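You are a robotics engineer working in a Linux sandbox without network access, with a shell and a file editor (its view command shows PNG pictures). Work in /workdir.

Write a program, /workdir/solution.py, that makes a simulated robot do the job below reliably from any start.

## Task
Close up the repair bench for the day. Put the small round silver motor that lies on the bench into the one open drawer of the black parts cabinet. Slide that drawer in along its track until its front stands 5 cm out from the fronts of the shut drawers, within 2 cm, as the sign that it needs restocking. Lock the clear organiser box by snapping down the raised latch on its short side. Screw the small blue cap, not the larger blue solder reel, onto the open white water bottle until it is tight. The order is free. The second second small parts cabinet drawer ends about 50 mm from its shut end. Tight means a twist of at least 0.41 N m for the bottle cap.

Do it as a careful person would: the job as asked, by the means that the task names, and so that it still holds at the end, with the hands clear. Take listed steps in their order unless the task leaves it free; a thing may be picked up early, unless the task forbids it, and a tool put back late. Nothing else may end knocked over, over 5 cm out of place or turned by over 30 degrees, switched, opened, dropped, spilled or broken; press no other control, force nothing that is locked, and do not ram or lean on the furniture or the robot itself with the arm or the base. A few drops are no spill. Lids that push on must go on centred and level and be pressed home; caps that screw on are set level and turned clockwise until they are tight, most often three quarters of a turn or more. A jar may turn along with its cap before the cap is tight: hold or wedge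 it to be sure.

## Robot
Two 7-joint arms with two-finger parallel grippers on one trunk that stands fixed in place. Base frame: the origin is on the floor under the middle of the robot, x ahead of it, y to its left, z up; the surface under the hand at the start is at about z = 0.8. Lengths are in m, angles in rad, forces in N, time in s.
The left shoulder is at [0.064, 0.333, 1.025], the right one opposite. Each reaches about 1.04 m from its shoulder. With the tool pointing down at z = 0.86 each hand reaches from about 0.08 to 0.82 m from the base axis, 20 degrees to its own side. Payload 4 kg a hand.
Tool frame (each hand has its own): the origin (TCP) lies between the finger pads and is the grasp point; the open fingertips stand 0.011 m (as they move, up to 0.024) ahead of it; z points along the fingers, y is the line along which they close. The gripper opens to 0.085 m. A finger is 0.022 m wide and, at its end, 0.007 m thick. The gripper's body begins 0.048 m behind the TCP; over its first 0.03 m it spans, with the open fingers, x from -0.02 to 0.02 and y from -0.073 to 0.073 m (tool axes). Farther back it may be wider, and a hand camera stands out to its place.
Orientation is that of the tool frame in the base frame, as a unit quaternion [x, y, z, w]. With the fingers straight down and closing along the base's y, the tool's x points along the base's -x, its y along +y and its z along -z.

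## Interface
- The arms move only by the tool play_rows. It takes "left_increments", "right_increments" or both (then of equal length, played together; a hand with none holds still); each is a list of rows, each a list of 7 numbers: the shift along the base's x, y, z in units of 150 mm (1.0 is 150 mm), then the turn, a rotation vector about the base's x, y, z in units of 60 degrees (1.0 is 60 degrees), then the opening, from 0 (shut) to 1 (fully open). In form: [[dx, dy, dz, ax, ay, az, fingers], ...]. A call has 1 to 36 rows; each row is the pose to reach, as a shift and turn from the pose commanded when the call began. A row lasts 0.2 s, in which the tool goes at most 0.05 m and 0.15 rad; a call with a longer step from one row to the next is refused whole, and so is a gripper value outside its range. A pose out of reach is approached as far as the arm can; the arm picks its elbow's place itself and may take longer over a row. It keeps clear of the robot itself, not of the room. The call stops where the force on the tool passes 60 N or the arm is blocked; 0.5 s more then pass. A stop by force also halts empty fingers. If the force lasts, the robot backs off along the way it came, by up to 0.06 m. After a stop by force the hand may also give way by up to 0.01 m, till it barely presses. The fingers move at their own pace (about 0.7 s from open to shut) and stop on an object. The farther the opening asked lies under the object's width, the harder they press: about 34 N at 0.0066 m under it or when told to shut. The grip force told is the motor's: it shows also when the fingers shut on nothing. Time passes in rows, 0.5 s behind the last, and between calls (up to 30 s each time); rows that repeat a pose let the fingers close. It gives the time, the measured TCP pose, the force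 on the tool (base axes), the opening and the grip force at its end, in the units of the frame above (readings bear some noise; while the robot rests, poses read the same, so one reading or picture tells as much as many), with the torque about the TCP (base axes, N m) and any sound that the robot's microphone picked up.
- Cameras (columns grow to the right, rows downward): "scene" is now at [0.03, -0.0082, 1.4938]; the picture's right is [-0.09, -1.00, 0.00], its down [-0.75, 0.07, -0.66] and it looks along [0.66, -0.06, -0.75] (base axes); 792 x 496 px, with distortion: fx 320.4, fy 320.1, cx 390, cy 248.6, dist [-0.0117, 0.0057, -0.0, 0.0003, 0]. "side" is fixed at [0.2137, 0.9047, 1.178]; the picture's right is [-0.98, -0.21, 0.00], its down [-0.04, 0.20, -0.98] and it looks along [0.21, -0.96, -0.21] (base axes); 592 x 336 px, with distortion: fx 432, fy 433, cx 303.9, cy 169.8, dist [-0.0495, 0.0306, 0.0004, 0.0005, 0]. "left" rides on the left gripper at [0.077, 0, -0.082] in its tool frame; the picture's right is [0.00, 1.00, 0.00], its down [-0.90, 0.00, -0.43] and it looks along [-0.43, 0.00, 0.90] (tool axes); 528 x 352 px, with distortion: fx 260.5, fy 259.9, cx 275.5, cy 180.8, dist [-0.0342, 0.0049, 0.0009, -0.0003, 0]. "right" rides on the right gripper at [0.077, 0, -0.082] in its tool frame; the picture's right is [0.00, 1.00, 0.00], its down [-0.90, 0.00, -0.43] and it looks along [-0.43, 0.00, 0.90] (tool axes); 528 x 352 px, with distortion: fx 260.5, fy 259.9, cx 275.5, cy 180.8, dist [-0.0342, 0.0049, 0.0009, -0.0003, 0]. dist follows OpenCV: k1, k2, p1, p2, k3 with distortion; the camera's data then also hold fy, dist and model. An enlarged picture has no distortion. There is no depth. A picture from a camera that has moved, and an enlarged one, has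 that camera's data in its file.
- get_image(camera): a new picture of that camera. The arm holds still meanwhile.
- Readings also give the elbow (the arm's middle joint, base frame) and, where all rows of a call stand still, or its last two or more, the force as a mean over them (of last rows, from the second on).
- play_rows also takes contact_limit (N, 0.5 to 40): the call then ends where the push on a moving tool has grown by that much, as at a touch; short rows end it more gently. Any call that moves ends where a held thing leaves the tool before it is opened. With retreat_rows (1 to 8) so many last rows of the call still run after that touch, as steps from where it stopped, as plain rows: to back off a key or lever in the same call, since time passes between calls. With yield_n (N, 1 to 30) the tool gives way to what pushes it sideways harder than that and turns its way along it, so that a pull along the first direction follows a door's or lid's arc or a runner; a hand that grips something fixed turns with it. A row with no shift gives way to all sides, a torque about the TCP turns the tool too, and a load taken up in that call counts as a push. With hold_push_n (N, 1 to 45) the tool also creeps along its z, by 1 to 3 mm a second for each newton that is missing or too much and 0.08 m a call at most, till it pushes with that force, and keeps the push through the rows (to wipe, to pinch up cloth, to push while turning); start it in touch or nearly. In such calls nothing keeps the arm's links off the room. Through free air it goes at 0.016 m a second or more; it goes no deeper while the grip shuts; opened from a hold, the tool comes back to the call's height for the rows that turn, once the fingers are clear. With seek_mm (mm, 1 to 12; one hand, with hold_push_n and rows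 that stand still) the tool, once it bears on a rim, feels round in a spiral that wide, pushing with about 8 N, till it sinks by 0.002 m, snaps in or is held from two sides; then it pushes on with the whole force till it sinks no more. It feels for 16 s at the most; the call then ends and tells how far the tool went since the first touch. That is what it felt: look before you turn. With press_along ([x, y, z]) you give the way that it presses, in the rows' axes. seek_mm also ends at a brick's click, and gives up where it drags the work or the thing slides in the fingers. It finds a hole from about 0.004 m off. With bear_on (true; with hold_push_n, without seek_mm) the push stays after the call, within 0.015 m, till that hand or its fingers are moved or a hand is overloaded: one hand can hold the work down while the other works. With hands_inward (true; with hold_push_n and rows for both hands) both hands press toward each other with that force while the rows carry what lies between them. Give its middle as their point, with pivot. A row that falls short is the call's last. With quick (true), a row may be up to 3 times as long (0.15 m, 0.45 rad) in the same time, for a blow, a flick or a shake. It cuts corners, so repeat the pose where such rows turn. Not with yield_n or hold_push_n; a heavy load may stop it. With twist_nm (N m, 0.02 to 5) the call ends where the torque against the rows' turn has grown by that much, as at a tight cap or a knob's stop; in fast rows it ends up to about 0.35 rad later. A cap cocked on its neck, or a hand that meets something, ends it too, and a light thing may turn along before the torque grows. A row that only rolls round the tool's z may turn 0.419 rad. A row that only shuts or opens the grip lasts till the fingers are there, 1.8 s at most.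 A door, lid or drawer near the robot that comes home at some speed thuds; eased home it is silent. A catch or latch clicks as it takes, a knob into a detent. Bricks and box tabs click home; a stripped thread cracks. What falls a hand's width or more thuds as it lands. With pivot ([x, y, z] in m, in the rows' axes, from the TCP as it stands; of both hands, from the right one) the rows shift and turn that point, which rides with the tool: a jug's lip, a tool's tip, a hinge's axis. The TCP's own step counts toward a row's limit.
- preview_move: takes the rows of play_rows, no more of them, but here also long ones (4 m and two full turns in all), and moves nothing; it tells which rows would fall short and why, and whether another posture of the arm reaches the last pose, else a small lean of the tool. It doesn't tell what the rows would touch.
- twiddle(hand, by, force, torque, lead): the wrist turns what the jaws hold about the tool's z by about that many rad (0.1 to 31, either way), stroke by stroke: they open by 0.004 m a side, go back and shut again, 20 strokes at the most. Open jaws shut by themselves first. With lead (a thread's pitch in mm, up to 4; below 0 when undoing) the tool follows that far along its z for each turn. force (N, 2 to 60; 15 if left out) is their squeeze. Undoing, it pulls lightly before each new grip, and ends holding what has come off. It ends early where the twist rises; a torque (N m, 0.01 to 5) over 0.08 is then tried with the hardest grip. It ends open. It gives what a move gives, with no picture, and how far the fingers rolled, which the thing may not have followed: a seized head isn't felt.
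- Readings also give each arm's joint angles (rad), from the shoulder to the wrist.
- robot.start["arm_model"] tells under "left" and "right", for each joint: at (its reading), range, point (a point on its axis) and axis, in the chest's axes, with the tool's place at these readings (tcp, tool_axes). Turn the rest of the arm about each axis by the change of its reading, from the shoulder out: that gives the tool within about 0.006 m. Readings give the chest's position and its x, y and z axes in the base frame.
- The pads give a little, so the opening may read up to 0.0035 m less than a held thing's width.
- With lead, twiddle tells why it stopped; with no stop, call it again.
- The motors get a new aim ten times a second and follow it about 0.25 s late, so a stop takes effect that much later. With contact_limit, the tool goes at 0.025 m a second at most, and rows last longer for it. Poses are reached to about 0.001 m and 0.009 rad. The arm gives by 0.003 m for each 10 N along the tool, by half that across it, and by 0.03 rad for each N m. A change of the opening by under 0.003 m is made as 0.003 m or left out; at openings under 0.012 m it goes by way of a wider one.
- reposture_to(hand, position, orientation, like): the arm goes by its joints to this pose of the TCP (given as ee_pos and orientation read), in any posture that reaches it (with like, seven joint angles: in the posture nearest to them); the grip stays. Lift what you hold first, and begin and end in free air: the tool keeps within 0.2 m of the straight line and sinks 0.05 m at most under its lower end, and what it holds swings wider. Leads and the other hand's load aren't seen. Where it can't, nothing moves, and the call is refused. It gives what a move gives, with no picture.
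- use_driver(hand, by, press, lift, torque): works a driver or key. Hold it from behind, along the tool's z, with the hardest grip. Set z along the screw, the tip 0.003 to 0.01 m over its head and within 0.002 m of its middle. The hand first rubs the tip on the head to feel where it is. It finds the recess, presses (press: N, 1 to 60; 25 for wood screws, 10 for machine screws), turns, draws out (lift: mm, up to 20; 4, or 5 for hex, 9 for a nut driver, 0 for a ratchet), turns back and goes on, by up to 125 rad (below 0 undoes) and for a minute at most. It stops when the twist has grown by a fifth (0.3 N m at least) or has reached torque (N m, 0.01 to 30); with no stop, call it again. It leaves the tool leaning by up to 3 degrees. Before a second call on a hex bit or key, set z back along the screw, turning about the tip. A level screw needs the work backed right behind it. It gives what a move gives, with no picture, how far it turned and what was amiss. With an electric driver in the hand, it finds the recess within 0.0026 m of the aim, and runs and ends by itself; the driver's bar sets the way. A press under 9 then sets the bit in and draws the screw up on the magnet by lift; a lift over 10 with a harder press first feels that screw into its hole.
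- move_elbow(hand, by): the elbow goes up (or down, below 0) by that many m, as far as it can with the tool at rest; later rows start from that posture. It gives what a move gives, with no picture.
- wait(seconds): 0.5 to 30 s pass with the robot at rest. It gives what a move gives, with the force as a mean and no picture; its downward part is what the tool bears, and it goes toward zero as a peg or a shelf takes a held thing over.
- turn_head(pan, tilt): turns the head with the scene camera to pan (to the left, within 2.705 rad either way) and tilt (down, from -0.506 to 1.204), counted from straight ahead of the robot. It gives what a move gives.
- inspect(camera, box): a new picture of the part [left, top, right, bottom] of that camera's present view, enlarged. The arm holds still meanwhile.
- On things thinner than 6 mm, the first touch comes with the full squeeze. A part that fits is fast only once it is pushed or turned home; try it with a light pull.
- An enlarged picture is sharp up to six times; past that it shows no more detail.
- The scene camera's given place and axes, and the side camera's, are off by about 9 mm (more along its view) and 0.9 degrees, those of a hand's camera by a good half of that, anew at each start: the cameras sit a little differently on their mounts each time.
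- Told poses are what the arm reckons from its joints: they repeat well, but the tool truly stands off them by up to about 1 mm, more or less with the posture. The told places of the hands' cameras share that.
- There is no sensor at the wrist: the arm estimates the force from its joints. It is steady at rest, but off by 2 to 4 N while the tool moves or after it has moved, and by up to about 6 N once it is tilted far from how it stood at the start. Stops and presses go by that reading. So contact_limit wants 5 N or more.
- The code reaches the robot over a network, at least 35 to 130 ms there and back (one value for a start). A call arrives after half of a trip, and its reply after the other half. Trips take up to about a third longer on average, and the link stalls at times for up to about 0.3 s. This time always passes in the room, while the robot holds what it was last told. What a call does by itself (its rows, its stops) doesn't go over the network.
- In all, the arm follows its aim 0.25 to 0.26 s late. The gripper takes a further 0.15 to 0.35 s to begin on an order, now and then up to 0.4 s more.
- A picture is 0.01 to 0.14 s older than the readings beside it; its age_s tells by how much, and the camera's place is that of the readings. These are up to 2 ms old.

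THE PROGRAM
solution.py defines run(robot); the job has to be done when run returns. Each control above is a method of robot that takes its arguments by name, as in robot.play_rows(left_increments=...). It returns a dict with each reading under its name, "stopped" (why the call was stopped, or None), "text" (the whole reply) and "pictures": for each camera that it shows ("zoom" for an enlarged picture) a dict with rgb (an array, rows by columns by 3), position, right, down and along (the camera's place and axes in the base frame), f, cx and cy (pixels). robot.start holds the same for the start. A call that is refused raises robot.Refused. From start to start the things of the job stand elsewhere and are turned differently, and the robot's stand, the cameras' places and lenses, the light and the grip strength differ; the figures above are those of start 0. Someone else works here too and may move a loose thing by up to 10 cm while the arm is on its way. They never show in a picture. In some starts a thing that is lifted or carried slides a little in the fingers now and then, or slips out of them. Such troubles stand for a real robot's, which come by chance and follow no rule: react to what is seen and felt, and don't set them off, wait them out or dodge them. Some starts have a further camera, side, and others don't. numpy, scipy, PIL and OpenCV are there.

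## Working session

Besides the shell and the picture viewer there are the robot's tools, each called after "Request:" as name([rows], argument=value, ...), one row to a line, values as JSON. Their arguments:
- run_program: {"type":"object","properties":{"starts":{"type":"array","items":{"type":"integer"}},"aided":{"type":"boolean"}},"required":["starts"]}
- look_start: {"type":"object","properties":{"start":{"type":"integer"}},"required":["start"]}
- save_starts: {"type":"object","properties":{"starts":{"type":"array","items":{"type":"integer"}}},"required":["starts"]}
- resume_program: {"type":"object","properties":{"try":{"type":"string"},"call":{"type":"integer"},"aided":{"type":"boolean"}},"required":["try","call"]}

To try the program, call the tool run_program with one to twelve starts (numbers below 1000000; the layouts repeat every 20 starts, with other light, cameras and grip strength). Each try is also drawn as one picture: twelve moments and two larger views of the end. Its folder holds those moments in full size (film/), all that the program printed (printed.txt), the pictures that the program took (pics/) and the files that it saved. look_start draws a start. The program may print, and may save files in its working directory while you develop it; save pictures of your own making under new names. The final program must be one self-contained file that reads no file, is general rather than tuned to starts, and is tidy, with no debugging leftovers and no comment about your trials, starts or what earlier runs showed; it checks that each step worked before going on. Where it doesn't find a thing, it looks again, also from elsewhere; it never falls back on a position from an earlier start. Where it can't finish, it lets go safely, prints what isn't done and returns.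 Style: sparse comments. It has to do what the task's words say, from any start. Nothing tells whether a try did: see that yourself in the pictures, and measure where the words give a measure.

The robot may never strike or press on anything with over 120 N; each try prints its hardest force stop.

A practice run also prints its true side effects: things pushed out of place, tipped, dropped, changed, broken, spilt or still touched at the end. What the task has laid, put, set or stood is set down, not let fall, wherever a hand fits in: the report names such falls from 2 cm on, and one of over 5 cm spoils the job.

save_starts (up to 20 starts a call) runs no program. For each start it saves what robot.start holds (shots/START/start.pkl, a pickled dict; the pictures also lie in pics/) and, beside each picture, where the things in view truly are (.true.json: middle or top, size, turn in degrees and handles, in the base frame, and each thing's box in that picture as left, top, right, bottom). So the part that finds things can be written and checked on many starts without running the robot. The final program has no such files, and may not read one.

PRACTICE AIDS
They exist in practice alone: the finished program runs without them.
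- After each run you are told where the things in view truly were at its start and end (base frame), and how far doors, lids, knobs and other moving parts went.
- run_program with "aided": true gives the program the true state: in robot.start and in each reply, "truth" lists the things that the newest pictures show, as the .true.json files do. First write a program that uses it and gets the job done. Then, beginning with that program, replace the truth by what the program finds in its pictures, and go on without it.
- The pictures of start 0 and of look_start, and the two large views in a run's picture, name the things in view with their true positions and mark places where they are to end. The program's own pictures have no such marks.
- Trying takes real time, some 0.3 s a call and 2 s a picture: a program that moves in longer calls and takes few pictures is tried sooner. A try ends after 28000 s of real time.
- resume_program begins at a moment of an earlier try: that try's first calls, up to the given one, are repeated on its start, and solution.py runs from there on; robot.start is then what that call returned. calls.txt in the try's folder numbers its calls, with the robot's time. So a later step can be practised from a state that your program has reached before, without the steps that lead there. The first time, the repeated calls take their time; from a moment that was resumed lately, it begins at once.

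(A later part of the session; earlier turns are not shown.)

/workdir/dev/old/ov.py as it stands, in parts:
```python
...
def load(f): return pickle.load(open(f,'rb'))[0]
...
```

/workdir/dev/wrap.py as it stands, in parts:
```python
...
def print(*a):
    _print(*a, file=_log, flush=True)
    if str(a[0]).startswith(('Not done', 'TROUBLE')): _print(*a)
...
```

Request:
run_program(starts=[29,72,73,68,74,76], aided=true)

```text
start 29: the program ran to its end; ended at 566 s after 300 calls; force stops 0; side effects: none; picture: runs/024_start29/film.png
truly, at the start (base frame, m): rumble motor middle [0.239, -0.392, 0.81], turned 90.0 degrees; second second small parts cabinet drawer inside top [0.737, -0.282, 0.958], turned -90.0 degrees; second second small parts cabinet drawer middle [0.735, -0.282, 0.975], slid to 0.1248 (shut 0.0, open 0.125); organiser latch middle [0.547, 0.315, 0.845], turned to 80.0 degrees (shut 0.0, open 80.0); water bottle middle [0.378, 0.007, 0.914], turned 110.0 degrees; bottle cap middle [0.27, -0.04, 0.808], turned -90.0 degrees; circuit board middle [0.48, 0.04, 0.809], turned -82.0 degrees; rear cover middle [0.48, -0.23, 0.808], turned -101.0 degrees; tested stamp middle [0.45, -0.385, 0.838], turned 0.0 degrees; circuit board middle [0.48, -0.09, 0.809], turned -90.0 degrees
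truly, at the end (base frame, m): rumble motor middle [0.793, -0.282, 0.968], turned 0.0 degrees; second second small parts cabinet drawer inside top [0.809, -0.282, 0.958], turned -90.0 degrees; second second small parts cabinet drawer middle [0.808, -0.282, 0.975], slid to 0.0522 (shut 0.0, open 0.125); organiser latch middle [0.547, 0.326, 0.833], turned to -0.0 degrees (shut 0.0, open 80.0); water bottle middle [0.38, 0.008, 0.914], turned 110.0 degrees; spray bottle trigger middle [0.565, -0.438, 1.025], turned to -0.0 degrees (shut 0.0, open 20.0); spray bottle middle [0.565, -0.475, 0.935], turned -90.0 degrees; flex film bag middle [0.509, 0.482, 0.841], its own corners [[0.484, 0.519, 0.842], [0.488, 0.442, 0.837], [0.527, 0.452, 0.842], [0.536, 0.516, 0.841]], 100% lying open; compartment divider middle [0.49, 0.507, 0.821], turned -90.0 degrees; flex film bag middle [0.516, 0.473, 0.84], its own corners [[0.481, 0.524, 0.841], [0.484, 0.427, 0.835], [0.548, 0.424, 0.841], [0.552, 0.517, 0.837]], 100% lying open; direction pad middle [0.477, 0.552, 0.806], turned -90.0 degrees; direction pad middle [0.494, 0.526, 0.806], turned -65.0 degrees; repair ticket middle [0.45, -0.48, 0.8], turned -90.0 degrees; organiser lid middle [0.537, 0.447, 0.849], turned to -0.0 degrees (shut 0.0, open 185.0); tested stamp middle [0.45, -0.385, 0.838], turned 0.0 degrees; boot-shaped trigger middle [0.53, 0.433, 0.824], turned -90.0 degrees
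truly, parts that move: second second small parts cabinet drawer slides from 0 (shut) to 125 (open) mm: 124.8 at the start, 52.2 to 124.8 on the way, 52.2 at the end; organiser latch turns from 0 (shut) to 80 (open) degrees: 80 at the start, -0 to 80 on the way, -0 at the end; heat dial turns from 0 (shut) to 120 (open) degrees: 0 at the start, 0 to 0 on the way, 0 at the end; organiser lid turns from 0 (shut) to 185 (open) degrees: -0 at the start, -0 to -0 on the way, -0 at the end; spray bottle trigger turns from 0 (shut) to 20 (open) degrees: -0 at the start, -0 to -0 on the way, -0 at the end; top second small parts cabinet drawer slides from 0 (shut) to 125 (open) mm: 0 at the start, 0 to 0 on the way, 0 at the end; top left small parts cabinet drawer slides from 0 (shut) to 125 (open) mm: 0 at the start, 0 to 0 on the way, 0 at the end; top third small parts cabinet drawer slides from 0 (shut) to 125 (open) mm: 0 at the start, 0 to 0 on the way, 0 at the end

start 72: the program ran to its end; ended at 563 s after 293 calls; force stops 0; side effects: none; picture: runs/024_start72/film.png
truly, at the start (base frame, m): rumble motor middle [0.26, -0.242, 0.81], turned -90.0 degrees; second second small parts cabinet drawer inside top [0.787, -0.282, 0.958], turned -90.0 degrees; second second small parts cabinet drawer middle [0.785, -0.282, 0.975], slid to 0.1248 (shut 0.0, open 0.125); organiser latch middle [0.597, 0.315, 0.845], turned to 80.0 degrees (shut 0.0, open 80.0); water bottle middle [0.392, 0.288, 0.914], turned 136.0 degrees; bottle cap middle [0.32, -0.04, 0.808], turned -90.0 degrees; circuit board middle [0.53, -0.09, 0.809], turned -90.0 degrees; spray bottle trigger middle [0.615, -0.438, 1.025], turned to -0.0 degrees (shut 0.0,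 open 20.0)
truly, at the end (base frame, m): rumble motor middle [0.843, -0.283, 0.968], turned -5.0 degrees; second second small parts cabinet drawer middle [0.859, -0.282, 0.975], slid to 0.0506 (shut 0.0, open 0.125); organiser latch middle [0.597, 0.326, 0.833], turned to -0.0 degrees (shut 0.0, open 80.0); water bottle middle [0.391, 0.286, 0.914], turned 130.0 degrees; spray bottle trigger middle [0.615, -0.438, 1.025], turned to -0.0 degrees (shut 0.0, open 20.0); bottle cap middle [0.391, 0.286, 1.024], turned 142.0 degrees; spray bottle middle [0.615, -0.475, 0.935], turned -90.0 degrees; flex film bag middle [0.559, 0.482, 0.841], its own corners [[0.534, 0.519, 0.842], [0.538, 0.442, 0.837], [0.577, 0.452, 0.842], [0.586, 0.516, 0.841]], 100% lying open; compartment divider middle [0.54, 0.507, 0.821], turned -90.0 degrees; direction pad middle [0.527, 0.552, 0.806], turned -90.0 degrees; flex film bag middle [0.566, 0.473, 0.84], its own corners [[0.531, 0.524, 0.841], [0.534, 0.427, 0.835], [0.598, 0.424, 0.841], [0.602, 0.517, 0.837]], 100% lying open; repair ticket middle [0.5, -0.48, 0.8], turned -90.0 degrees; direction pad middle [0.544, 0.526, 0.806], turned -65.0 degrees; tested stamp middle [0.5, -0.385, 0.838], turned 0.0 degrees; organiser lid middle [0.587, 0.447, 0.849], turned to -0.0 degrees (shut 0.0, open 185.0); compartment divider middle [0.54, 0.391, 0.821], turned -90.0 degrees
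truly, parts that move: second second small parts cabinet drawer slides from 0 (shut) to 125 (open) mm: 124.8 at the start, 50.6 to 124.8 on the way, 50.6 at the end; organiser latch turns from 0 (shut) to 80 (open) degrees: 80 at the start, -0 to 80 on the way, -0 at the end; spray bottle trigger turns from 0 (shut) to 20 (open) degrees: -0 at the start, -0 to -0 on the way, -0 at the end; organiser lid turns from 0 (shut) to 185 (open) degrees: -0 at the start, -0 to -0 on the way, -0 at the end; top second small parts cabinet drawer slides from 0 (shut) to 125 (open) mm: 0 at the start, 0 to 0 on the way, 0 at the end; top left small parts cabinet drawer slides from 0 (shut) to 125 (open) mm: 0 at the start, 0 to 0 on the way, 0 at the end; top third small parts cabinet drawer slides from 0 (shut) to 125 (open) mm: 0 at the start, 0 to 0 on the way, 0 at the end; second left small parts cabinet drawer slides from 0 (shut) to 125 (open) mm: 0 at the start, 0 to 0 on the way, 0 at the end
TROUBLE the right hand does not hold what it should ['store_motor:913', 'pick_motor:890', 'take:600', 'check_load:612']
TROUBLE there is no room for the right hand ['store_motor:913', 'pick_motor:883', 'best_grasp:782', 'g:1216', 'roomiest:756']

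start 73: the program ran to its end; ended at 605 s after 328 calls; force stops 0; side effects: none; picture: runs/024_start73/film.png
truly, at the start (base frame, m): rumble motor middle [0.273, -0.317, 0.81], turned 180.0 degrees; second second small parts cabinet drawer inside top [0.837, -0.232, 0.958], turned -90.0 degrees; second second small parts cabinet drawer middle [0.835, -0.232, 0.975], slid to 0.1248 (shut 0.0, open 0.125); organiser latch middle [0.647, 0.365, 0.845], turned to 80.0 degrees (shut 0.0, open 80.0); water bottle middle [0.413, 0.264, 0.914], turned -166.0 degrees; bottle cap middle [0.37, 0.01, 0.808], turned -90.0 degrees
truly, at the end (base frame, m): rumble motor middle [0.273, -0.317, 0.81], turned 180.0 degrees; second second small parts cabinet drawer middle [0.906, -0.232, 0.975], slid to 0.0535 (shut 0.0, open 0.125); organiser latch middle [0.647, 0.376, 0.833], turned to -0.0 degrees (shut 0.0, open 80.0); water bottle middle [0.414, 0.264, 0.914], turned -167.0 degrees; bottle cap middle [0.414, 0.264, 1.024], turned 131.0 degrees; spray bottle trigger middle [0.665, -0.388, 1.025], turned to -0.0 degrees (shut 0.0, open 20.0); flex film bag middle [0.609, 0.532, 0.841], its own corners [[0.584, 0.569, 0.842], [0.588, 0.492, 0.837], [0.627, 0.502, 0.842], [0.636, 0.566, 0.841]], 100% lying open; compartment divider middle [0.59, 0.557, 0.821], turned -90.0 degrees; flex film bag middle [0.616, 0.523, 0.84], its own corners [[0.581, 0.574, 0.841], [0.584, 0.477, 0.835], [0.648, 0.474, 0.841], [0.652, 0.567, 0.837]], 100% lying open; direction pad middle [0.577, 0.602, 0.806], turned -90.0 degrees; direction pad middle [0.594, 0.576, 0.806], turned -65.0 degrees; organiser lid middle [0.637, 0.497, 0.849], turned to -0.0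 degrees (shut 0.0, open 185.0); compartment divider middle [0.59, 0.441, 0.821], turned -90.0 degrees; repair ticket middle [0.55, -0.43, 0.8], turned -90.0 degrees; spray bottle middle [0.665, -0.425, 0.935], turned -90.0 degrees; boot-shaped trigger middle [0.63, 0.483, 0.824], turned -90.0 degrees
truly, parts that move: second second small parts cabinet drawer slides from 0 (shut) to 125 (open) mm: 124.8 at the start, 53.5 to 124.8 on the way, 53.5 at the end; organiser latch turns from 0 (shut) to 80 (open) degrees: 80 at the start, -0 to 80 on the way, -0 at the end; organiser lid turns from 0 (shut) to 185 (open) degrees: -0 at the start, -0 to -0 on the way, -0 at the end; spray bottle trigger turns from 0 (shut) to 20 (open) degrees: -0 at the start, -0 to -0 on the way, -0 at the end; top second small parts cabinet drawer slides from 0 (shut) to 125 (open) mm: 0 at the start, 0 to 0 on the way, 0 at the end; top left small parts cabinet drawer slides from 0 (shut) to 125 (open) mm: 0 at the start, 0 to 0 on the way, 0 at the end; top third small parts cabinet drawer slides from 0 (shut) to 125 (open) mm: 0 at the start, 0 to 0 on the way, 0 at the end; second third small parts cabinet drawer slides from 0 (shut) to 125 (open) mm: 0 at the start, 0 to 0 on the way, 0 at the end
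TROUBLE the motor is no longer where it was ['store_motor:913', 'pick_motor:887']
TROUBLE the motor is no longer where it was ['store_motor:913', 'pick_motor:887']
TROUBLE the motor is no longer where it was ['store_motor:913', 'pick_motor:887']
TROUBLE the motor is no longer where it was ['store_motor:913', 'pick_motor:887']
TROUBLE the motor is no longer where it was ['store_motor:913', 'pick_motor:887']
TROUBLE the motor is no longer where it was ['store_motor:913', 'pick_motor:887']
Not done: putting the motor into the drawer (the motor is no longer where it was).

start 68: the program ran to its end; ended at 604 s after 314 calls; force stops 0; side effects: none; picture: runs/024_start68/film.png
truly, at the start (base frame, m): rumble motor middle [0.285, -0.424, 0.81], turned -167.0 degrees; second second small parts cabinet drawer inside top [0.787, -0.332, 0.958], turned -90.0 degrees; second second small parts cabinet drawer middle [0.785, -0.332, 0.975], slid to 0.1248 (shut 0.0, open 0.125); organiser latch middle [0.597, 0.265, 0.845], turned to 80.0 degrees (shut 0.0, open 80.0); water bottle middle [0.349, 0.118, 0.914], turned -154.0 degrees; bottle cap middle [0.32, -0.09, 0.808], turned -90.0 degrees
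truly, at the end (base frame, m): rumble motor middle [0.865, -0.319, 0.968], turned 58.0 degrees; second second small parts cabinet drawer middle [0.86, -0.332, 0.975], slid to 0.0498 (shut 0.0, open 0.125); organiser latch middle [0.597, 0.276, 0.833], turned to -0.0 degrees (shut 0.0, open 80.0); water bottle middle [0.349, 0.118, 0.914], turned -155.0 degrees; spray bottle trigger middle [0.615, -0.488, 1.025], turned to -0.0 degrees (shut 0.0, open 20.0); spray bottle middle [0.615, -0.525, 0.935], turned -90.0 degrees; tested stamp middle [0.5, -0.435, 0.838], turned 0.0 degrees; repair ticket middle [0.5, -0.53, 0.8], turned -90.0 degrees; direction pad middle [0.527, 0.502, 0.806], turned -90.0 degrees; compartment divider middle [0.54, 0.457, 0.821], turned -90.0 degrees; flex film bag middle [0.559, 0.432, 0.841], its own corners [[0.534, 0.469, 0.842], [0.538, 0.392, 0.837], [0.577, 0.402, 0.842], [0.586, 0.466, 0.841]], 100% lying open; direction pad middle [0.544, 0.476, 0.806], turned -65.0 degrees; flex film bag middle [0.566, 0.423, 0.84], its own corners [[0.531, 0.474, 0.841], [0.534, 0.377, 0.835], [0.598, 0.374, 0.841], [0.602, 0.467, 0.837]], 100% lying open; organiser lid middle [0.587, 0.397, 0.849], turned to -0.0 degrees (shut 0.0, open 185.0); boot-shaped trigger middle [0.58, 0.383, 0.824], turned -90.0 degrees; compartment divider middle [0.54, 0.341, 0.821], turned -90.0 degrees
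truly, parts that move: second second small parts cabinet drawer slides from 0 (shut) to 125 (open) mm: 124.8 at the start, 49.8 to 124.8 on the way, 49.8 at the end; organiser latch turns from 0 (shut) to 80 (open) degrees: 80 at the start, -0 to 80 on the way, -0 at the end; spray bottle trigger turns from 0 (shut) to 20 (open) degrees: -0 at the start, -0 to -0 on the way, -0 at the end; organiser lid turns from 0 (shut) to 185 (open) degrees: -0 at the start, -0 to -0 on the way, -0 at the end; top left small parts cabinet drawer slides from 0 (shut) to 125 (open) mm: 0 at the start, 0 to 0 on the way, 0 at the end; top second small parts cabinet drawer slides from 0 (shut) to 125 (open) mm: 0 at the start, 0 to 0 on the way, 0 at the end; top third small parts cabinet drawer slides from 0 (shut) to 125 (open) mm: 0 at the start, 0 to 0 on the way, 0 at the end; second left small parts cabinet drawer slides from 0 (shut) to 125 (open) mm: 0 at the start, 0 to 0 on the way, 0 at the end
TROUBLE the right hand was stopped, or lost what it carried ['store_motor:914', 'travel:577', 'reposture:586']
TROUBLE the right hand does not hold what it should ['store_motor:913', 'pick_motor:890', 'take:600', 'check_load:612']

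start 74: the program ran to its end; ended at 552 s after 289 calls; force stops 0; side effects: none; picture: runs/024_start74/film.png
truly, at the start (base frame, m): rumble motor middle [0.363, -0.248, 0.81], turned 169.0 degrees; second second small parts cabinet drawer middle [0.785, -0.282, 0.975], slid to 0.1248 (shut 0.0, open 0.125); organiser latch middle [0.597, 0.315, 0.845], turned to 80.0 degrees (shut 0.0, open 80.0); water bottle middle [0.299, 0.052, 0.914], turned 157.0 degrees; bottle cap middle [0.32, -0.04, 0.808], turned -90.0 degrees; circuit board middle [0.53, -0.09, 0.809], turned -90.0 degrees; spray bottle trigger middle [0.615, -0.438, 1.025], turned to -0.0 degrees (shut 0.0, open 20.0); rear cover middle [0.53, -0.23, 0.808], turned -101.0 degrees
truly, at the end (base frame, m): rumble motor middle [0.86, -0.294, 0.968], turned -4.0 degrees; second second small parts cabinet drawer middle [0.862, -0.282, 0.975], slid to 0.0476 (shut 0.0, open 0.125); organiser latch middle [0.597, 0.326, 0.833], turned to -0.0 degrees (shut 0.0, open 80.0); water bottle middle [0.299, 0.052, 0.914], turned 155.0 degrees; spray bottle trigger middle [0.615, -0.438, 1.025], turned to -0.0 degrees (shut 0.0, open 20.0); spray bottle middle [0.615, -0.475, 0.935], turned -90.0 degrees; flex film bag middle [0.559, 0.482, 0.841], its own corners [[0.534, 0.519, 0.842], [0.538, 0.442, 0.837], [0.577, 0.452, 0.842], [0.586, 0.516, 0.841]], 100% lying open; compartment divider middle [0.54, 0.507, 0.821], turned -90.0 degrees; direction pad middle [0.527, 0.552, 0.806], turned -90.0 degrees; flex film bag middle [0.566, 0.473, 0.84], its own corners [[0.531, 0.524, 0.841], [0.534, 0.427, 0.835], [0.598, 0.424, 0.841], [0.602, 0.517, 0.837]], 100% lying open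; repair ticket middle [0.5, -0.48, 0.8], turned -90.0 degrees; direction pad middle [0.544, 0.526, 0.806], turned -65.0 degrees; tested stamp middle [0.5, -0.385, 0.838], turned 0.0 degrees; organiser lid middle [0.587, 0.447, 0.849], turned to -0.0 degrees (shut 0.0, open 185.0); compartment divider middle [0.54, 0.391, 0.821], turned -90.0 degrees; boot-shaped trigger middle [0.58, 0.433, 0.824], turned -90.0 degrees
truly, parts that move: second second small parts cabinet drawer slides from 0 (shut) to 125 (open) mm: 124.8 at the start, 47.6 to 124.8 on the way, 47.6 at the end; organiser latch turns from 0 (shut) to 80 (open) degrees: 80 at the start, -0 to 80 on the way, -0 at the end; spray bottle trigger turns from 0 (shut) to 20 (open) degrees: -0 at the start, -0 to -0 on the way, -0 at the end; organiser lid turns from 0 (shut) to 185 (open) degrees: -0 at the start, -0 to -0 on the way, -0 at the end; top second small parts cabinet drawer slides from 0 (shut) to 125 (open) mm: 0 at the start, 0 to 0 on the way, 0 at the end; top third small parts cabinet drawer slides from 0 (shut) to 125 (open) mm: 0 at the start, 0 to 0 on the way, 0 at the end; top left small parts cabinet drawer slides from 0 (shut) to 125 (open) mm: 0 at the start, 0 to 0 on the way, 0 at the end; second third small parts cabinet drawer slides from 0 (shut) to 125 (open) mm: 0 at the start, 0 to 0 on the way, 0 at the end

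start 76: the program ran to its end; ended at 622 s after 338 calls; force stops 0; side effects: none; picture: runs/024_start76/film.png
truly, at the start (base frame, m): rumble motor middle [0.373, -0.02, 0.81], turned 58.0 degrees; second second small parts cabinet drawer inside top [0.787, -0.282, 0.958], turned -90.0 degrees; second second small parts cabinet drawer middle [0.785, -0.282, 0.975], slid to 0.1248 (shut 0.0, open 0.125); organiser latch middle [0.597, 0.315, 0.845], turned to 80.0 degrees (shut 0.0, open 80.0); water bottle middle [0.428, 0.095, 0.914], turned -166.0 degrees; bottle cap middle [0.32, -0.04, 0.808], turned -90.0 degrees; circuit board middle [0.53, -0.09, 0.809], turned -90.0 degrees; spray bottle trigger middle [0.615, -0.438, 1.025], turned to -0.0 degrees (shut 0.0, open 20.0); rear cover middle [0.53, -0.23, 0.808], turned -101.0 degrees
truly, at the end (base frame, m): rumble motor middle [0.849, -0.279, 0.968], turned 18.0 degrees; second second small parts cabinet drawer middle [0.863, -0.282, 0.975], slid to 0.0468 (shut 0.0, open 0.125); organiser latch middle [0.597, 0.326, 0.833], turned to -0.0 degrees (shut 0.0, open 80.0); water bottle middle [0.427, 0.095, 0.914], turned -166.0 degrees; spray bottle trigger middle [0.615, -0.438, 1.025], turned to -0.0 degrees (shut 0.0, open 20.0); spray bottle middle [0.615, -0.475, 0.935], turned -90.0 degrees; flex film bag middle [0.559, 0.482, 0.841], its own corners [[0.534, 0.519, 0.842], [0.538, 0.442, 0.837], [0.577, 0.452, 0.842], [0.586, 0.516, 0.841]], 100% lying open; compartment divider middle [0.54, 0.507, 0.821], turned -90.0 degrees; direction pad middle [0.527, 0.552, 0.806], turned -90.0 degrees; flex film bag middle [0.566, 0.473, 0.84], its own corners [[0.531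, 0.524, 0.841], [0.534, 0.427, 0.835], [0.598, 0.424, 0.841], [0.602, 0.517, 0.837]], 100% lying open; repair ticket middle [0.5, -0.48, 0.8], turned -90.0 degrees; direction pad middle [0.544, 0.526, 0.806], turned -65.0 degrees; tested stamp middle [0.5, -0.385, 0.838], turned 0.0 degrees; organiser lid middle [0.587, 0.447, 0.849], turned to -0.0 degrees (shut 0.0, open 185.0); compartment divider middle [0.54, 0.391, 0.821], turned -90.0 degrees; boot-shaped trigger middle [0.58, 0.433, 0.824], turned -90.0 degrees
truly, parts that move: second second small parts cabinet drawer slides from 0 (shut) to 125 (open) mm: 124.8 at the start, 46.8 to 124.8 on the way, 46.8 at the end; organiser latch turns from 0 (shut) to 80 (open) degrees: 80 at the start, -0 to 80 on the way, -0 at the end; spray bottle trigger turns from 0 (shut) to 20 (open) degrees: -0 at the start, -0 to -0 on the way, -0 at the end; organiser lid turns from 0 (shut) to 185 (open) degrees: -0 at the start, -0 to -0 on the way, -0 at the end; top second small parts cabinet drawer slides from 0 (shut) to 125 (open) mm: 0 at the start, 0 to 0 on the way, 0 at the end; top third small parts cabinet drawer slides from 0 (shut) to 125 (open) mm: 0 at the start, 0 to 0 on the way, 0 at the end; top left small parts cabinet drawer slides from 0 (shut) to 125 (open) mm: 0 at the start, 0 to 0 on the way, 0 at the end; second third small parts cabinet drawer slides from 0 (shut) to 125 (open) mm: 0 at the start, 0 to 0 on the way, 0 at the end
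TROUBLE the right hand does not hold what it should ['store_motor:913', 'pick_motor:890', 'take:600', 'check_load:612']
TROUBLE the right hand was stopped, or lost what it carried ['store_motor:914', 'travel:577', 'reposture:586']
TROUBLE the right hand was stopped above the bottle's shoulder ['cap_bottle:1143', 'hold_bottle:1113']
```

```bash
cd /workdir/runs; for s in 72 73 68 76; do echo "=== $s"; sed -n '/STEP store_motor/,/STEP set_drawer/p' 024_start$s/log.txt | cut -c1-200 | grep -v "neck\|   look"; done
```

```text
=== 72
STEP store_motor t=173
   see_cabinet [ 0.7774 -0.3564  0.951 ]
   see_drawer None
   see_drawer None
   see_drawer Drawer(label=array([ 0.7097, -0.2814,  1.0051]), inward=array([0.9999, 0.0117, 0.    ]), out=np.float64(0.12296688721372588))
   motor_in_drawer False 0.00
   spot motor 0.68 [ 0.236  -0.2313  0.8107] yaw 4.68
   spot motor 0.56 [ 0.2589 -0.2383  0.8107] yaw 4.87
   roomiest [ 0.2579 -0.2321  0.8302] z [ 0.063  -0.3843 -0.9211] x [ 0.1491 -0.9089  0.3894] gap 0.366
   spot motor 0.64 [ 0.2599 -0.2368  0.8107] yaw 4.72
   t=236 play_ r {'contact_limit': 10} p=[ 0.2601 -0.231   0.8308] w=0.0359 F=[-1.0, -0.4, 0.4] Tz=-0.1 q7=-2.737  
TROUBLE the right hand does not hold what it should ['store_motor:913', 'pick_motor:890', 'take:600', 'check_load:612']
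STEP store_motor t=251
   motor_in_drawer False 0.12
   spot motor 0.68 [ 0.236  -0.2313  0.8107] yaw 4.68
   spot motor 0.41 [ 0.2225 -0.3059  0.8107] yaw 4.87
TROUBLE there is no room for the right hand ['store_motor:913', 'pick_motor:883', 'best_grasp:782', 'g:1216', 'roomiest:756']
STEP store_motor t=272
   motor_in_drawer False 0.09
   spot motor 0.68 [ 0.236  -0.2313  0.8107] yaw 4.68
   spot motor 0.43 [ 0.2238 -0.3059  0.8107] yaw 4.68
   roomiest [ 0.224  -0.2986  0.8298] z [-0.0183 -0.5643 -0.8253] x [-0.0267 -0.8249  0.5646] gap 0.375
   spot motor 0.65 [ 0.2223 -0.3044  0.8107] yaw 4.72
   t=304 play_ r {'contact_limit': 10} p=[ 0.2226 -0.2966  0.8297] w=0.0363 F=[-0.8, -1.6, 0.6] Tz=-0.15 q7=-2.936  
   t=323 play_ r {'contact_limit': 6} p=[ 0.7617 -0.2811  0.9989] w=0.0204 F=[-1.4, -2.0, 1.7] Tz=0.03 q7=-0.091  stopped in row 2 (right hand): the force on the tool changed by as much as was asked; 
   motor_in_drawer True 0.62
STEP set_drawer t=340
=== 73
STEP store_motor t=173
   see_cabinet [ 0.8616 -0.3109  0.9288]
   see_drawer None
   see_drawer None
   see_drawer None
   see_drawer Drawer(label=array([ 0.7559, -0.2354,  1.0079]), inward=array([ 0.9999,  0.0105, -0.    ]), out=np.float64(0.12300215314582337))
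   motor_in_drawer False 0.00
   spot motor 0.48 [ 0.2776 -0.3028  0.8102] yaw 3.12
   spot motor 0.42 [ 0.2771 -0.3202  0.8102] yaw 3.12
   roomiest [ 0.2817 -0.3203  0.8293] z [-0.2376  0.0051 -0.9713] x [ 0.9711 -0.021  -0.2377] gap 0.481
   spot motor 0.19 [ 0.2746 -0.3192  0.8102] yaw 0.0 NO
TROUBLE the motor is no longer where it was ['store_motor:913', 'pick_motor:887']
STEP store_motor t=238
   motor_in_drawer False 0.03
   spot motor 0.48 [ 0.2776 -0.3028  0.8102] yaw 3.12
   spot motor 0.43 [ 0.2771 -0.3202  0.8102] yaw 3.12
   roomiest [ 0.2817 -0.3203  0.8293] z [-0.2376  0.0051 -0.9713] x [ 0.9711 -0.021  -0.2377] gap 0.481
   spot motor 0.20 [ 0.2756 -0.3192  0.8102] yaw 0.0 NO
TROUBLE the motor is no longer where it was ['store_motor:913', 'pick_motor:887']
STEP store_motor t=265
   motor_in_drawer False 0.06
   spot motor 0.48 [ 0.2776 -0.3028  0.8102] yaw 3.12
   spot motor 0.43 [ 0.2771 -0.3202  0.8102] yaw 3.12
   roomiest [ 0.2817 -0.3203  0.8293] z [-0.2376  0.0051 -0.9713] x [ 0.9711 -0.021  -0.2377] gap 0.481
   spot motor 0.20 [ 0.2751 -0.3192  0.8102] yaw 0.0 NO
TROUBLE the motor is no longer where it was ['store_motor:913', 'pick_motor:887']
STEP store_motor t=294
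   motor_in_drawer False 0.05
   spot motor 0.48 [ 0.2776 -0.3028  0.8102] yaw 3.12
   spot motor 0.41 [ 0.2771 -0.3202  0.8102] yaw 3.12
   roomiest [ 0.2817 -0.3203  0.8293] z [-0.2376  0.0051 -0.9713] x [ 0.9711 -0.021  -0.2377] gap 0.481
   spot motor 0.20 [ 0.2746 -0.3192  0.8102] yaw 0.0 NO
TROUBLE the motor is no longer where it was ['store_motor:913', 'pick_motor:887']
STEP store_motor t=322
   motor_in_drawer False 0.03
   spot motor 0.48 [ 0.2776 -0.3028  0.8102] yaw 3.12
   spot motor 0.42 [ 0.2771 -0.3202  0.8102] yaw 3.12
   roomiest [ 0.2817 -0.3203  0.8293] z [-0.2376  0.0051 -0.9713] x [ 0.9711 -0.021  -0.2377] gap 0.481
   spot motor 0.20 [ 0.2746 -0.3192  0.8102] yaw 0.0 NO
TROUBLE the motor is no longer where it was ['store_motor:913', 'pick_motor:887']
STEP store_motor t=351
   motor_in_drawer False 0.12
   spot motor 0.48 [ 0.2776 -0.3028  0.8102] yaw 3.12
   spot motor 0.43 [ 0.2771 -0.3202  0.8102] yaw 3.12
   roomiest [ 0.2817 -0.3203  0.8293] z [-0.2376  0.0051 -0.9713] x [ 0.9711 -0.021  -0.2377] gap 0.481
   spot motor 0.19 [ 0.2751 -0.3197  0.8102] yaw 0.0 NO
TROUBLE the motor is no longer where it was ['store_motor:913', 'pick_motor:887']
Not done: putting the motor into the drawer (the motor is no longer where it was).
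STEP set_drawer t=380
=== 68
STEP store_motor t=178
   see_cabinet [ 0.8014 -0.4289  0.9729]
   see_drawer None
   see_drawer None
   see_drawer None
   see_drawer Drawer(label=array([ 0.7112, -0.3317,  1.0041]), inward=array([1.    , 0.0047, 0.    ]), out=np.float64(0.12424365932628284))
   motor_in_drawer False 0.00
   spot motor 0.59 [ 0.2984 -0.4328  0.8096] yaw 3.12
   spot motor 0.71 [ 0.2901 -0.4229  0.8096] yaw 3.51
   roomiest [ 0.2922 -0.4221  0.8278] z [-0.1117 -0.0431 -0.9928] x [-0.9262 -0.3575  0.1197] gap 0.429
   spot motor 0.78 [ 0.2891 -0.4214  0.8096] yaw 3.38
   t=248 play_ r {'contact_limit': 10} p=[ 0.2917 -0.4203  0.8272] w=0.0367 F=[-0.8, -1.7, 0.3] Tz=0.2 q7=-2.679  
   t=256 repos r {} p=[ 0.3698 -0.4259  1.1493] w=0.0 F=[-0.7, -0.6, -1.1] Tz=0.11 q7=-2.264 thud stopped (right hand): the held thing left the tool; the commanded pose is now the measured
TROUBLE the right hand was stopped, or lost what it carried ['store_motor:914', 'travel:577', 'reposture:586']
STEP store_motor t=267
   motor_in_drawer False 0.01
   spot motor 0.59 [ 0.2984 -0.4328  0.8096] yaw 3.12
   spot motor 0.76 [ 0.3733 -0.4281  0.8096] yaw 3.9
   roomiest [ 0.3733 -0.4281  0.8267] z [ 0.  0. -1.] x [-0.7259 -0.6878  0.    ] gap 0.445
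   spot motor 0.71 [ 0.3718 -0.4266  0.8096] yaw 3.82
   t=298 play_ r {'contact_limit': 10} p=[ 0.3716 -0.4268  0.8263] w=0.0356 F=[-1.9, -1.2, 0.7] Tz=0.1 q7=-2.15  
TROUBLE the right hand does not hold what it should ['store_motor:913', 'pick_motor:890', 'take:600', 'check_load:612']
STEP store_motor t=313
   motor_in_drawer False 0.08
   spot motor 0.59 [ 0.2984 -0.4328  0.8096] yaw 3.12
   spot motor 0.76 [ 0.3876 -0.3306  0.8096] yaw 3.9
   roomiest [ 0.3876 -0.3306  0.8267] z [ 0.  0. -1.] x [-0.7259 -0.6878  0.    ] gap 0.347
   spot motor 0.73 [ 0.3876 -0.3291  0.8096] yaw 3.82
   t=344 play_ r {'contact_limit': 10} p=[ 0.3884 -0.3292  0.8269] w=0.0365 F=[0.0, 0.4, 0.7] Tz=0.15 q7=-2.545  
   t=363 play_ r {'contact_limit': 6} p=[ 0.7641 -0.3317  0.998 ] w=0.0205 F=[-1.5, 0.1, 1.1] Tz=0.02 q7=-0.002  stopped in row 3 (right hand): the force on the tool changed by as much as was asked; t
   motor_in_drawer True 0.73
STEP set_drawer t=379
=== 76
STEP store_motor t=176
   see_cabinet [ 0.8012 -0.3275  0.9477]
   see_drawer None
   see_drawer None
   see_drawer None
   see_drawer Drawer(label=array([ 0.7137, -0.2837,  1.0017]), inward=array([ 1.    , -0.0034,  0.    ]), out=np.float64(0.12716018963893594))
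   motor_in_drawer False 0.00
   spot motor 0.76 [ 0.3647 -0.0285  0.809 ] yaw 1.17
   spot motor 0.65 [ 0.372  -0.0251  0.809 ] yaw 0.97
   roomiest [ 0.3694 -0.0289  0.8281] z [ 0.1334  0.1967 -0.9713] x [0.5451 0.804  0.2377] gap 0.017
   spot motor 0.67 [ 0.373  -0.0251  0.809 ] yaw 1.05
   t=239 play_ r {'contact_limit': 10} p=[ 0.3702 -0.0292  0.828 ] w=0.036 F=[-0.1, -0.1, 0.5] Tz=0.02 q7=0.45  
TROUBLE the right hand does not hold what it should ['store_motor:913', 'pick_motor:890', 'take:600', 'check_load:612']
STEP store_motor t=252
   motor_in_drawer False 0.01
   spot motor 0.76 [ 0.3647 -0.0285  0.809 ] yaw 1.17
   spot motor 0.67 [ 0.3317 -0.1044  0.809 ] yaw 0.97
   roomiest [ 0.3317 -0.1044  0.8262] z [ 0.  0. -1.] x [0.5612 0.8277 0.    ] gap 0.077
   spot motor 0.50 [ 0.3322 -0.1044  0.809 ] yaw 0.98
   t=276 play_ r {'contact_limit': 10} p=[ 0.3323 -0.1041  0.8266] w=0.036 F=[-1.8, 0.0, -0.5] Tz=0.05 q7=0.267  
   t=282 repos r {} p=[ 0.3618 -0.1014  1.1407] w=0.0 F=[-1.3, 1.4, -0.5] Tz=0.22 q7=0.257 thud stopped (right hand): the held thing left the tool; the commanded pose is now the measured
TROUBLE the right hand was stopped, or lost what it carried ['store_motor:914', 'travel:577', 'reposture:586']
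STEP store_motor t=290
   motor_in_drawer False 0.03
   spot motor 0.76 [ 0.3647 -0.0285  0.809 ] yaw 1.17
   spot motor 0.66 [ 0.3577 -0.1018  0.809 ] yaw 0.97
   roomiest [ 0.3577 -0.1018  0.8262] z [ 0.  0. -1.] x [0.5612 0.8277 0.    ] gap 0.067
   spot motor 0.53 [ 0.3582 -0.1013  0.809 ] yaw 0.98
   t=317 play_ r {'contact_limit': 10} p=[ 0.3586 -0.1012  0.8265] w=0.0365 F=[-1.5, 0.2, -0.7] Tz=-0.02 q7=0.323  
   t=330 play_ r {'contact_limit': 6} p=[ 0.7654 -0.283   1.0001] w=0.02 F=[-1.8, 0.8, -1.3] Tz=0.0 q7=-0.098  stopped in row 2 (right hand): the force on the tool changed by as much as was asked; the
   motor_in_drawer True 0.67
STEP set_drawer t=347
```

```bash
cd /workdir/runs; sed -n '/STEP cap_bottle/,$p' 024_start76/log.txt | cut -c1-220 | grep -v "   look"; ls 024_start73/pics | wc -l; grep -n "inspect\|get_image" 024_start73/calls.txt | sed -n 55,85p; cat ../dev/mont.py
```

```text
STEP cap_bottle t=419
   spot bottle's neck 0.71 [0.4275 0.0943 1.0105] yaw 0.0
   spot bottle's neck 0.64 [0.4267 0.0947 1.0105] yaw 0.0
   fit_circle [0.4271 0.0951 1.0105] guess [0.4267 0.0947 1.0105]
   fit_circle [0.4287 0.094  1.0105] guess [0.4267 0.0947 1.0105]
   spot cap 0.96 [ 0.314  -0.0441  0.807 ] yaw None
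   spot bottle's neck 0.26 [0.4276 0.0947 1.0105] yaw 0.0
   spot cap 1.00 [ 0.32  -0.042  0.807] yaw None
   roomiest [ 0.32   -0.042   0.8253] z [ 0.  0. -1.] x [0.9996 0.0286 0.    ] gap 0.050
   is_upright True
   fit_circle [ 0.3194 -0.0405  0.8143] guess [ 0.32   -0.042   0.8143]
   t=466 play_ l {'contact_limit': 10} p=[ 0.3191 -0.0412  0.825 ] w=0.0493 F=[-2.0, -1.5, -0.3] Tz=0.03 q7=-1.007  
   t=469 wait l {} p=[ 0.3191 -0.0412  0.825 ] w=0.0336 F=[-1.9, -1.6, -0.1] Tz=0.02 q7=-1.007  
   cap_in_hand [ 0.6523 -0.8798 17.0882] moved [ 0.4294 -0.8798 -0.8806]
   fit_circle [0.4276 0.0951 1.0105] guess [0.4276 0.0947 1.0105]
   t=481 wait l {} p=[0.4275 0.095  1.1006] w=0.0328 F=[-0.9, -3.3, -0.8] Tz=-0.06 q7=-2.583  
   cap_in_hand [ 1.7971 -0.1535 11.5564] moved [ 1.1448  0.7262 -5.5318]
   t=486 play_ l {'contact_limit': 6} p=[0.4278 0.0942 1.0379] w=0.0328 F=[-2.1, -3.1, 0.0] Tz=0.04 q7=-2.574  stopped in row 1 (left hand): the force on the tool changed by as much as was asked; the c
   t=488 play_ l {'hold_push_n': 8} p=[0.427  0.0936 1.0369] w=0.0328 F=[1.3, -2.2, 4.9] Tz=0.05 q7=-1.449  
   t=491 play_ l {'hold_push_n': 8} p=[0.4268 0.0947 1.0363] w=0.0328 F=[0.2, -3.4, 9.5] Tz=0.03 q7=-0.321  
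   spot bottle's neck 0.03 [0.4888 0.0271 1.0105] yaw 0.0 NO
   spot capped bottle 0.94 [0.4278 0.0947 1.027 ] yaw 0.0
   fit_circle [0.4269 0.0945 1.031 ] guess [0.4278 0.0947 1.031 ]
   t=522 play_ r {'contact_limit': 10} p=[0.4281 0.0946 0.9784] w=0.0851 F=[-0.1, 0.0, 3.9] Tz=-0.1 q7=-0.237  stopped in row 5 (right hand): the force on the tool changed by as much as was asked; the 
TROUBLE the right hand was stopped above the bottle's shoulder ['cap_bottle:1143', 'hold_bottle:1113']
STEP cap_bottle t=541
   spot bottle's neck 0.03 [0.5273 0.2753 1.0105] yaw 0.0 NO
   spot capped bottle 0.93 [0.4279 0.0945 1.027 ] yaw 0.0
   fit_circle [0.4272 0.0946 1.031 ] guess [0.4279 0.0945 1.031 ]
   t=569 play_ r {'contact_limit': 10} p=[0.4275 0.0946 0.9665] w=0.0851 F=[1.9, 0.8, 6.0] Tz=-0.19 q7=-0.232  
   fit_circle [0.4263 0.095  1.031 ] guess [0.4272 0.0946 1.031 ]
   t=578 play_ l {'contact_limit': 10} p=[0.4259 0.0951 1.0402] w=0.0499 F=[-1.4, -2.3, -0.8] Tz=-0.02 q7=-2.583  
   t=581 wait l {} p=[0.4262 0.0949 1.0405] w=0.0333 F=[-2.4, -0.6, 1.7] Tz=-0.11 q7=-2.59  
   t=586 play_ l {'twist_nm': 0.35, 'hold_push_n': 5} p=[0.4277 0.0941 1.0388] w=0.0333 F=[-0.3, -0.1, -1.1] Tz=-0.25 q7=-0.733  stopped in row 22 (left hand): the torque grew by the amount asked; the commanded pose is 
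   t=588 wait l {} p=[0.4278 0.0942 1.0388] w=0.0333 F=[-0.2, -0.4, -1.4] Tz=-0.25 q7=-0.733  
   t=589 wait l {} p=[0.4281 0.0941 1.0388] w=0.0333 F=[0.9, -4.2, -2.1] Tz=0.31 q7=-0.693  
   t=591 wait l {} p=[0.4281 0.0941 1.0387] w=0.0333 F=[0.4, -2.5, -2.7] Tz=0.33 q7=-0.637  
   t=593 wait l {} p=[0.4281 0.0942 1.0387] w=0.0333 F=[-0.2, -3.8, -1.2] Tz=0.34 q7=-0.592  
   t=595 wait l {} p=[0.4281 0.0943 1.0386] w=0.0333 F=[0.4, -3.7, -2.0] Tz=0.43 q7=-0.538  
   t=596 wait l {} p=[0.4281 0.0939 1.0388] w=0.0333 F=[0.1, -3.5, -0.5] Tz=0.49 q7=-0.473  
   t=598 wait l {} p=[0.4284 0.0938 1.0388] w=0.0333 F=[-0.5, -2.8, -2.3] Tz=0.48 q7=-0.41  
   t=600 wait l {} p=[0.4282 0.0938 1.0387] w=0.0333 F=[-0.2, -2.7, -2.7] Tz=0.6 q7=-0.365  
   t=601 wait l {} p=[0.4282 0.0938 1.0387] w=0.0333 F=[-0.5, -2.6, -2.3] Tz=0.59 q7=-0.365  
   t=604 wait l {} p=[0.4282 0.0938 1.0388] w=0.0493 F=[0.1, -3.7, -2.2] Tz=0.02 q7=-0.349  
   turn_cap twist 0.57
234
141:141 279.1 s get_image
142:142 279.2 s inspect
145:145 283.8 s get_image
146:146 283.9 s inspect
153:153 298.2 s get_image
154:154 298.3 s inspect
157:157 307.4 s get_image
158:158 307.5 s inspect
161:161 312.4 s get_image
162:162 312.5 s inspect
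169:169 326.7 s get_image
170:170 326.8 s inspect
173:173 336.6 s get_image
174:174 336.7 s inspect
177:177 341.5 s get_image
178:178 341.6 s inspect
185:185 355.4 s get_image
186:186 355.5 s inspect
189:189 365.5 s get_image
190:190 365.6 s inspect
193:193 370.1 s get_image
194:194 370.2 s inspect
202:202 387.4 s get_image
203:203 387.6 s inspect
206:206 391.1 s get_image
207:207 391.3 s inspect
210:210 400.5 s get_image
211:211 400.6 s inspect
222:222 425.8 s get_image
223:223 425.9 s inspect
226:226 429.8 s get_image
import cv2,numpy as np,sys
def mont(files,cols=2,w=None,out='/workdir/pics/v.png',label=False):
    ims=[cv2.imread(f) if isinstance(f,str) else f for f in files]
    w=w or max(i.shape[1] for i in ims)
    ims=[cv2.resize(i,(w,int(i.shape[0]*w/i.shape[1])),interpolation=cv2.INTER_AREA if i.shape[1]>w else cv2.INTER_CUBIC) for i in ims]
    if label:
        for i,f in zip(ims,files): cv2.putText(i,f[-22:-4] if isinstance(f,str) else '',(3,14),0,0.45,(0,0,255),1)
    h=max(i.shape[0] for i in ims)
    ims=[np.pad(i,((0,h-i.shape[0]),(0,0),(0,0))) for i in ims]
    while len(ims)%cols: ims.append(ims[0]*0)
    cv2.imwrite(out,np.vstack([np.hstack(ims[i:i+cols]) for i in range(0,len(ims),cols)]))
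if __name__=='__main__':
    mont(sys.argv[3:],int(sys.argv[1]),int(sys.argv[2]),label=True)
```

```bash
cd /workdir/runs; ls 024_start73/pics | grep png | sed -n 45,75p | tr '\n' ' '; python ../dev/mont.py 2 600 024_start73/pics/{141,142,145,146}_*.png
```

```text
129_right.png 130_zoom.png 133_right.png 134_zoom.png 138_right.png 139_zoom.png 147_right.png 148_zoom.png 152_right.png 153_zoom.png 156_right.png 157_zoom.png 165_right.png 166_zoom.png 170_right.png 171_zoom.png 174_right.png 175_zoom.png 183_right.png 184_zoom.png 187_right.png 188_zoom.png 192_right.png 193_zoom.png 201_right.png 202_zoom.png 205_right.png 206_zoom.png 209_right.png 210_zoom.png 218_right.png [ WARN:0@0.026] global loadsave.cpp:275 findDecoder imread_('024_start73/pics/141_*.png'): can't open/read file: check file path/integrity
[ WARN:0@0.026] global loadsave.cpp:275 findDecoder imread_('024_start73/pics/142_*.png'): can't open/read file: check file path/integrity
[ WARN:0@0.026] global loadsave.cpp:275 findDecoder imread_('024_start73/pics/145_*.png'): can't open/read file: check file path/integrity
[ WARN:0@0.026] global loadsave.cpp:275 findDecoder imread_('024_start73/pics/146_*.png'): can't open/read file: check file path/integrity
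Traceback (most recent call last):
  File "/workdir/runs/../dev/mont.py", line 13, in <module>
    mont(sys.argv[3:],int(sys.argv[1]),int(sys.argv[2]),label=True)
    ~~~~^^^^^^^^^^^^^^^^^^^^^^^^^^^^^^^^^^^^^^^^^^^^^^^^^^^^^^^^^^^
  File "/workdir/runs/../dev/mont.py", line 5, in mont
    ims=[cv2.resize(i,(w,int(i.shape[0]*w/i.shape[1])),interpolation=cv2.INTER_AREA if i.shape[1]>w else cv2.INTER_CUBIC) for i in ims]
                             ^^^^^^^
AttributeError: 'NoneType' object has no attribute 'shape'
```

```bash
cd /workdir/runs; python ../dev/mont.py 2 600 024_start73/pics/{152_right,153_zoom,156_right,157_zoom}.png
```

```text
(no output)
```

View /workdir/pics/v.png

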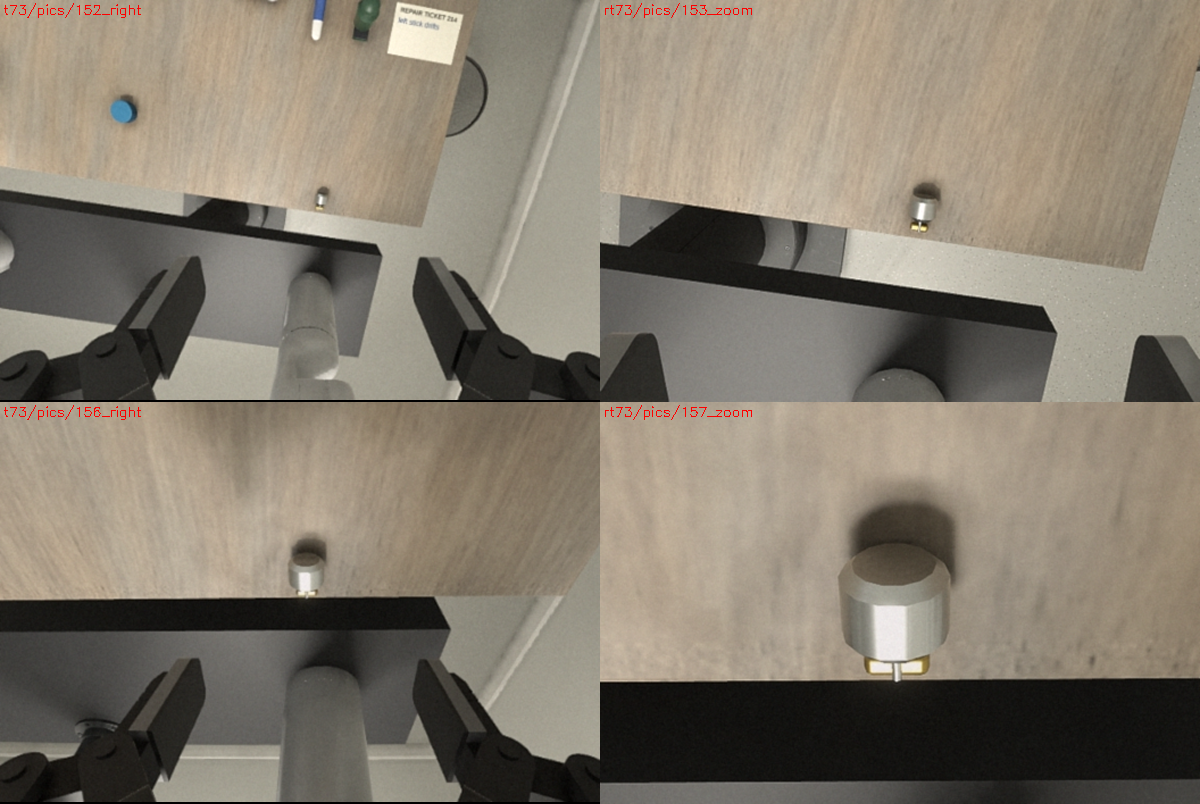

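```bash
cd /workdir/dev; cat data.py; ls ../runs | tr '\n' ' '; ls ../runs/024_start73/pics | head -20; python - <<'E'
import json
print(json.load(open('/workdir/runs/024_start73/pics/157_zoom.json')))
E
nproc
```

```text
import pickle,glob,sys,numpy as np
sys.path.insert(0,'/workdir/dev')
from mont import mont
np.set_printoptions(precision=2,suppress=True,linewidth=170)
def runs(pat='013_*'):
    for f in sorted(glob.glob(f'/workdir/runs/{pat}/data.pkl')):
        D=pickle.load(open(f,'rb')); T={}
        for p in D.values():
            for t in p.get('truth') or []: T[t['name']]=t
        yield f.split('/')[-2],D,T
def bgr(p): return (p['rgb'] if isinstance(p,dict) else p)[...,::-1].copy()
import json,cv2,os
def pic(run,num,mount=np.zeros(6)):
    from main import View
    f=[g for g in glob.glob(f'/workdir/runs/{run}/pics/{num:03d}_*.png')][0]
    d=json.load(open(f[:-4]+'.json')); d=d.get('camera_data',d); d['rgb']=cv2.imread(f)[...,::-1]
    for k in ('position','right','down','along'): d[k]=np.array(d[k])
    return View(d,np.array(mount))
import re
def looks(run):
    """[(arm, who, zoom number)], mounts, bench, log"""
    log=open(f'/workdir/runs/{run}/log.txt').read()
    m=[np.array(x.split(),float) for x in re.findall(r'calibrate \[(.*?)\]',log)]
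    bench=np.mean([float(x) for x in re.findall(r'calibrate \[.*?\] ([\d.]+)',log)])
    L=re.findall(r'look (\w+) (\w+) t=',log)
    names=[p.split('/')[-1][:-4] for p in sorted(glob.glob(f'/workdir/runs/{run}/pics/*.png'))]
    pairs=[int(b.split('_')[0]) for a,b,c in zip(names,names[1:],names[2:]+['x_x']) if a.split('_')[1] in('left','right') and b.endswith('zoom') and not c.endswith('zoom')]
    return [(a,w,n) for (a,w),n in zip(L,pairs)],dict(left=m[0],right=m[1]),bench,log
002_start0 003_start0 004_start0 005_start0 006_start0 007_start0 008_start0 009_start0 010_start0 011_start1 011_start14 012_start26 012_start38 013_start20 013_start22 013_start23 013_start25 013_start27 013_start29 013_start31 013_start34 013_start39 014_start20 015_start20 016_start20 016_start41 016_start42 017_start41 017_start42 017_start43 017_start44 017_start45 017_start46 018_start41 018_start45 018_start46 019_start47 019_start48 019_start49 019_start50 019_start51 019_start52 019_start53 019_start54 020_start48 021_start55 021_start62 021_start66 022_start61 022_start62 022_start65 023_start62 023_start69 024_start29 024_start68 024_start72 024_start73 024_start74 024_start76 000_left.json
000_left.png
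000_right.json
000_right.png
000_scene.json
000_scene.png
000_side.json
000_side.png
007_left.json
007_left.png
011_left.json
011_left.png
015_left.json
015_left.png
019_left.json
019_left.png
022_left.json
022_left.png
029_right.json
029_right.png
{'position': [0.376, -0.3228, 0.9597], 'right': [-0.0181, -0.9998, -0.001], 'down': [-0.7728, 0.0133, 0.6346], 'along': [-0.6345, 0.0123, -0.7729], 'f': 793.1, 'cx': 277.7, 'cy': 272.0, 'age_s': 0.042}
2
```

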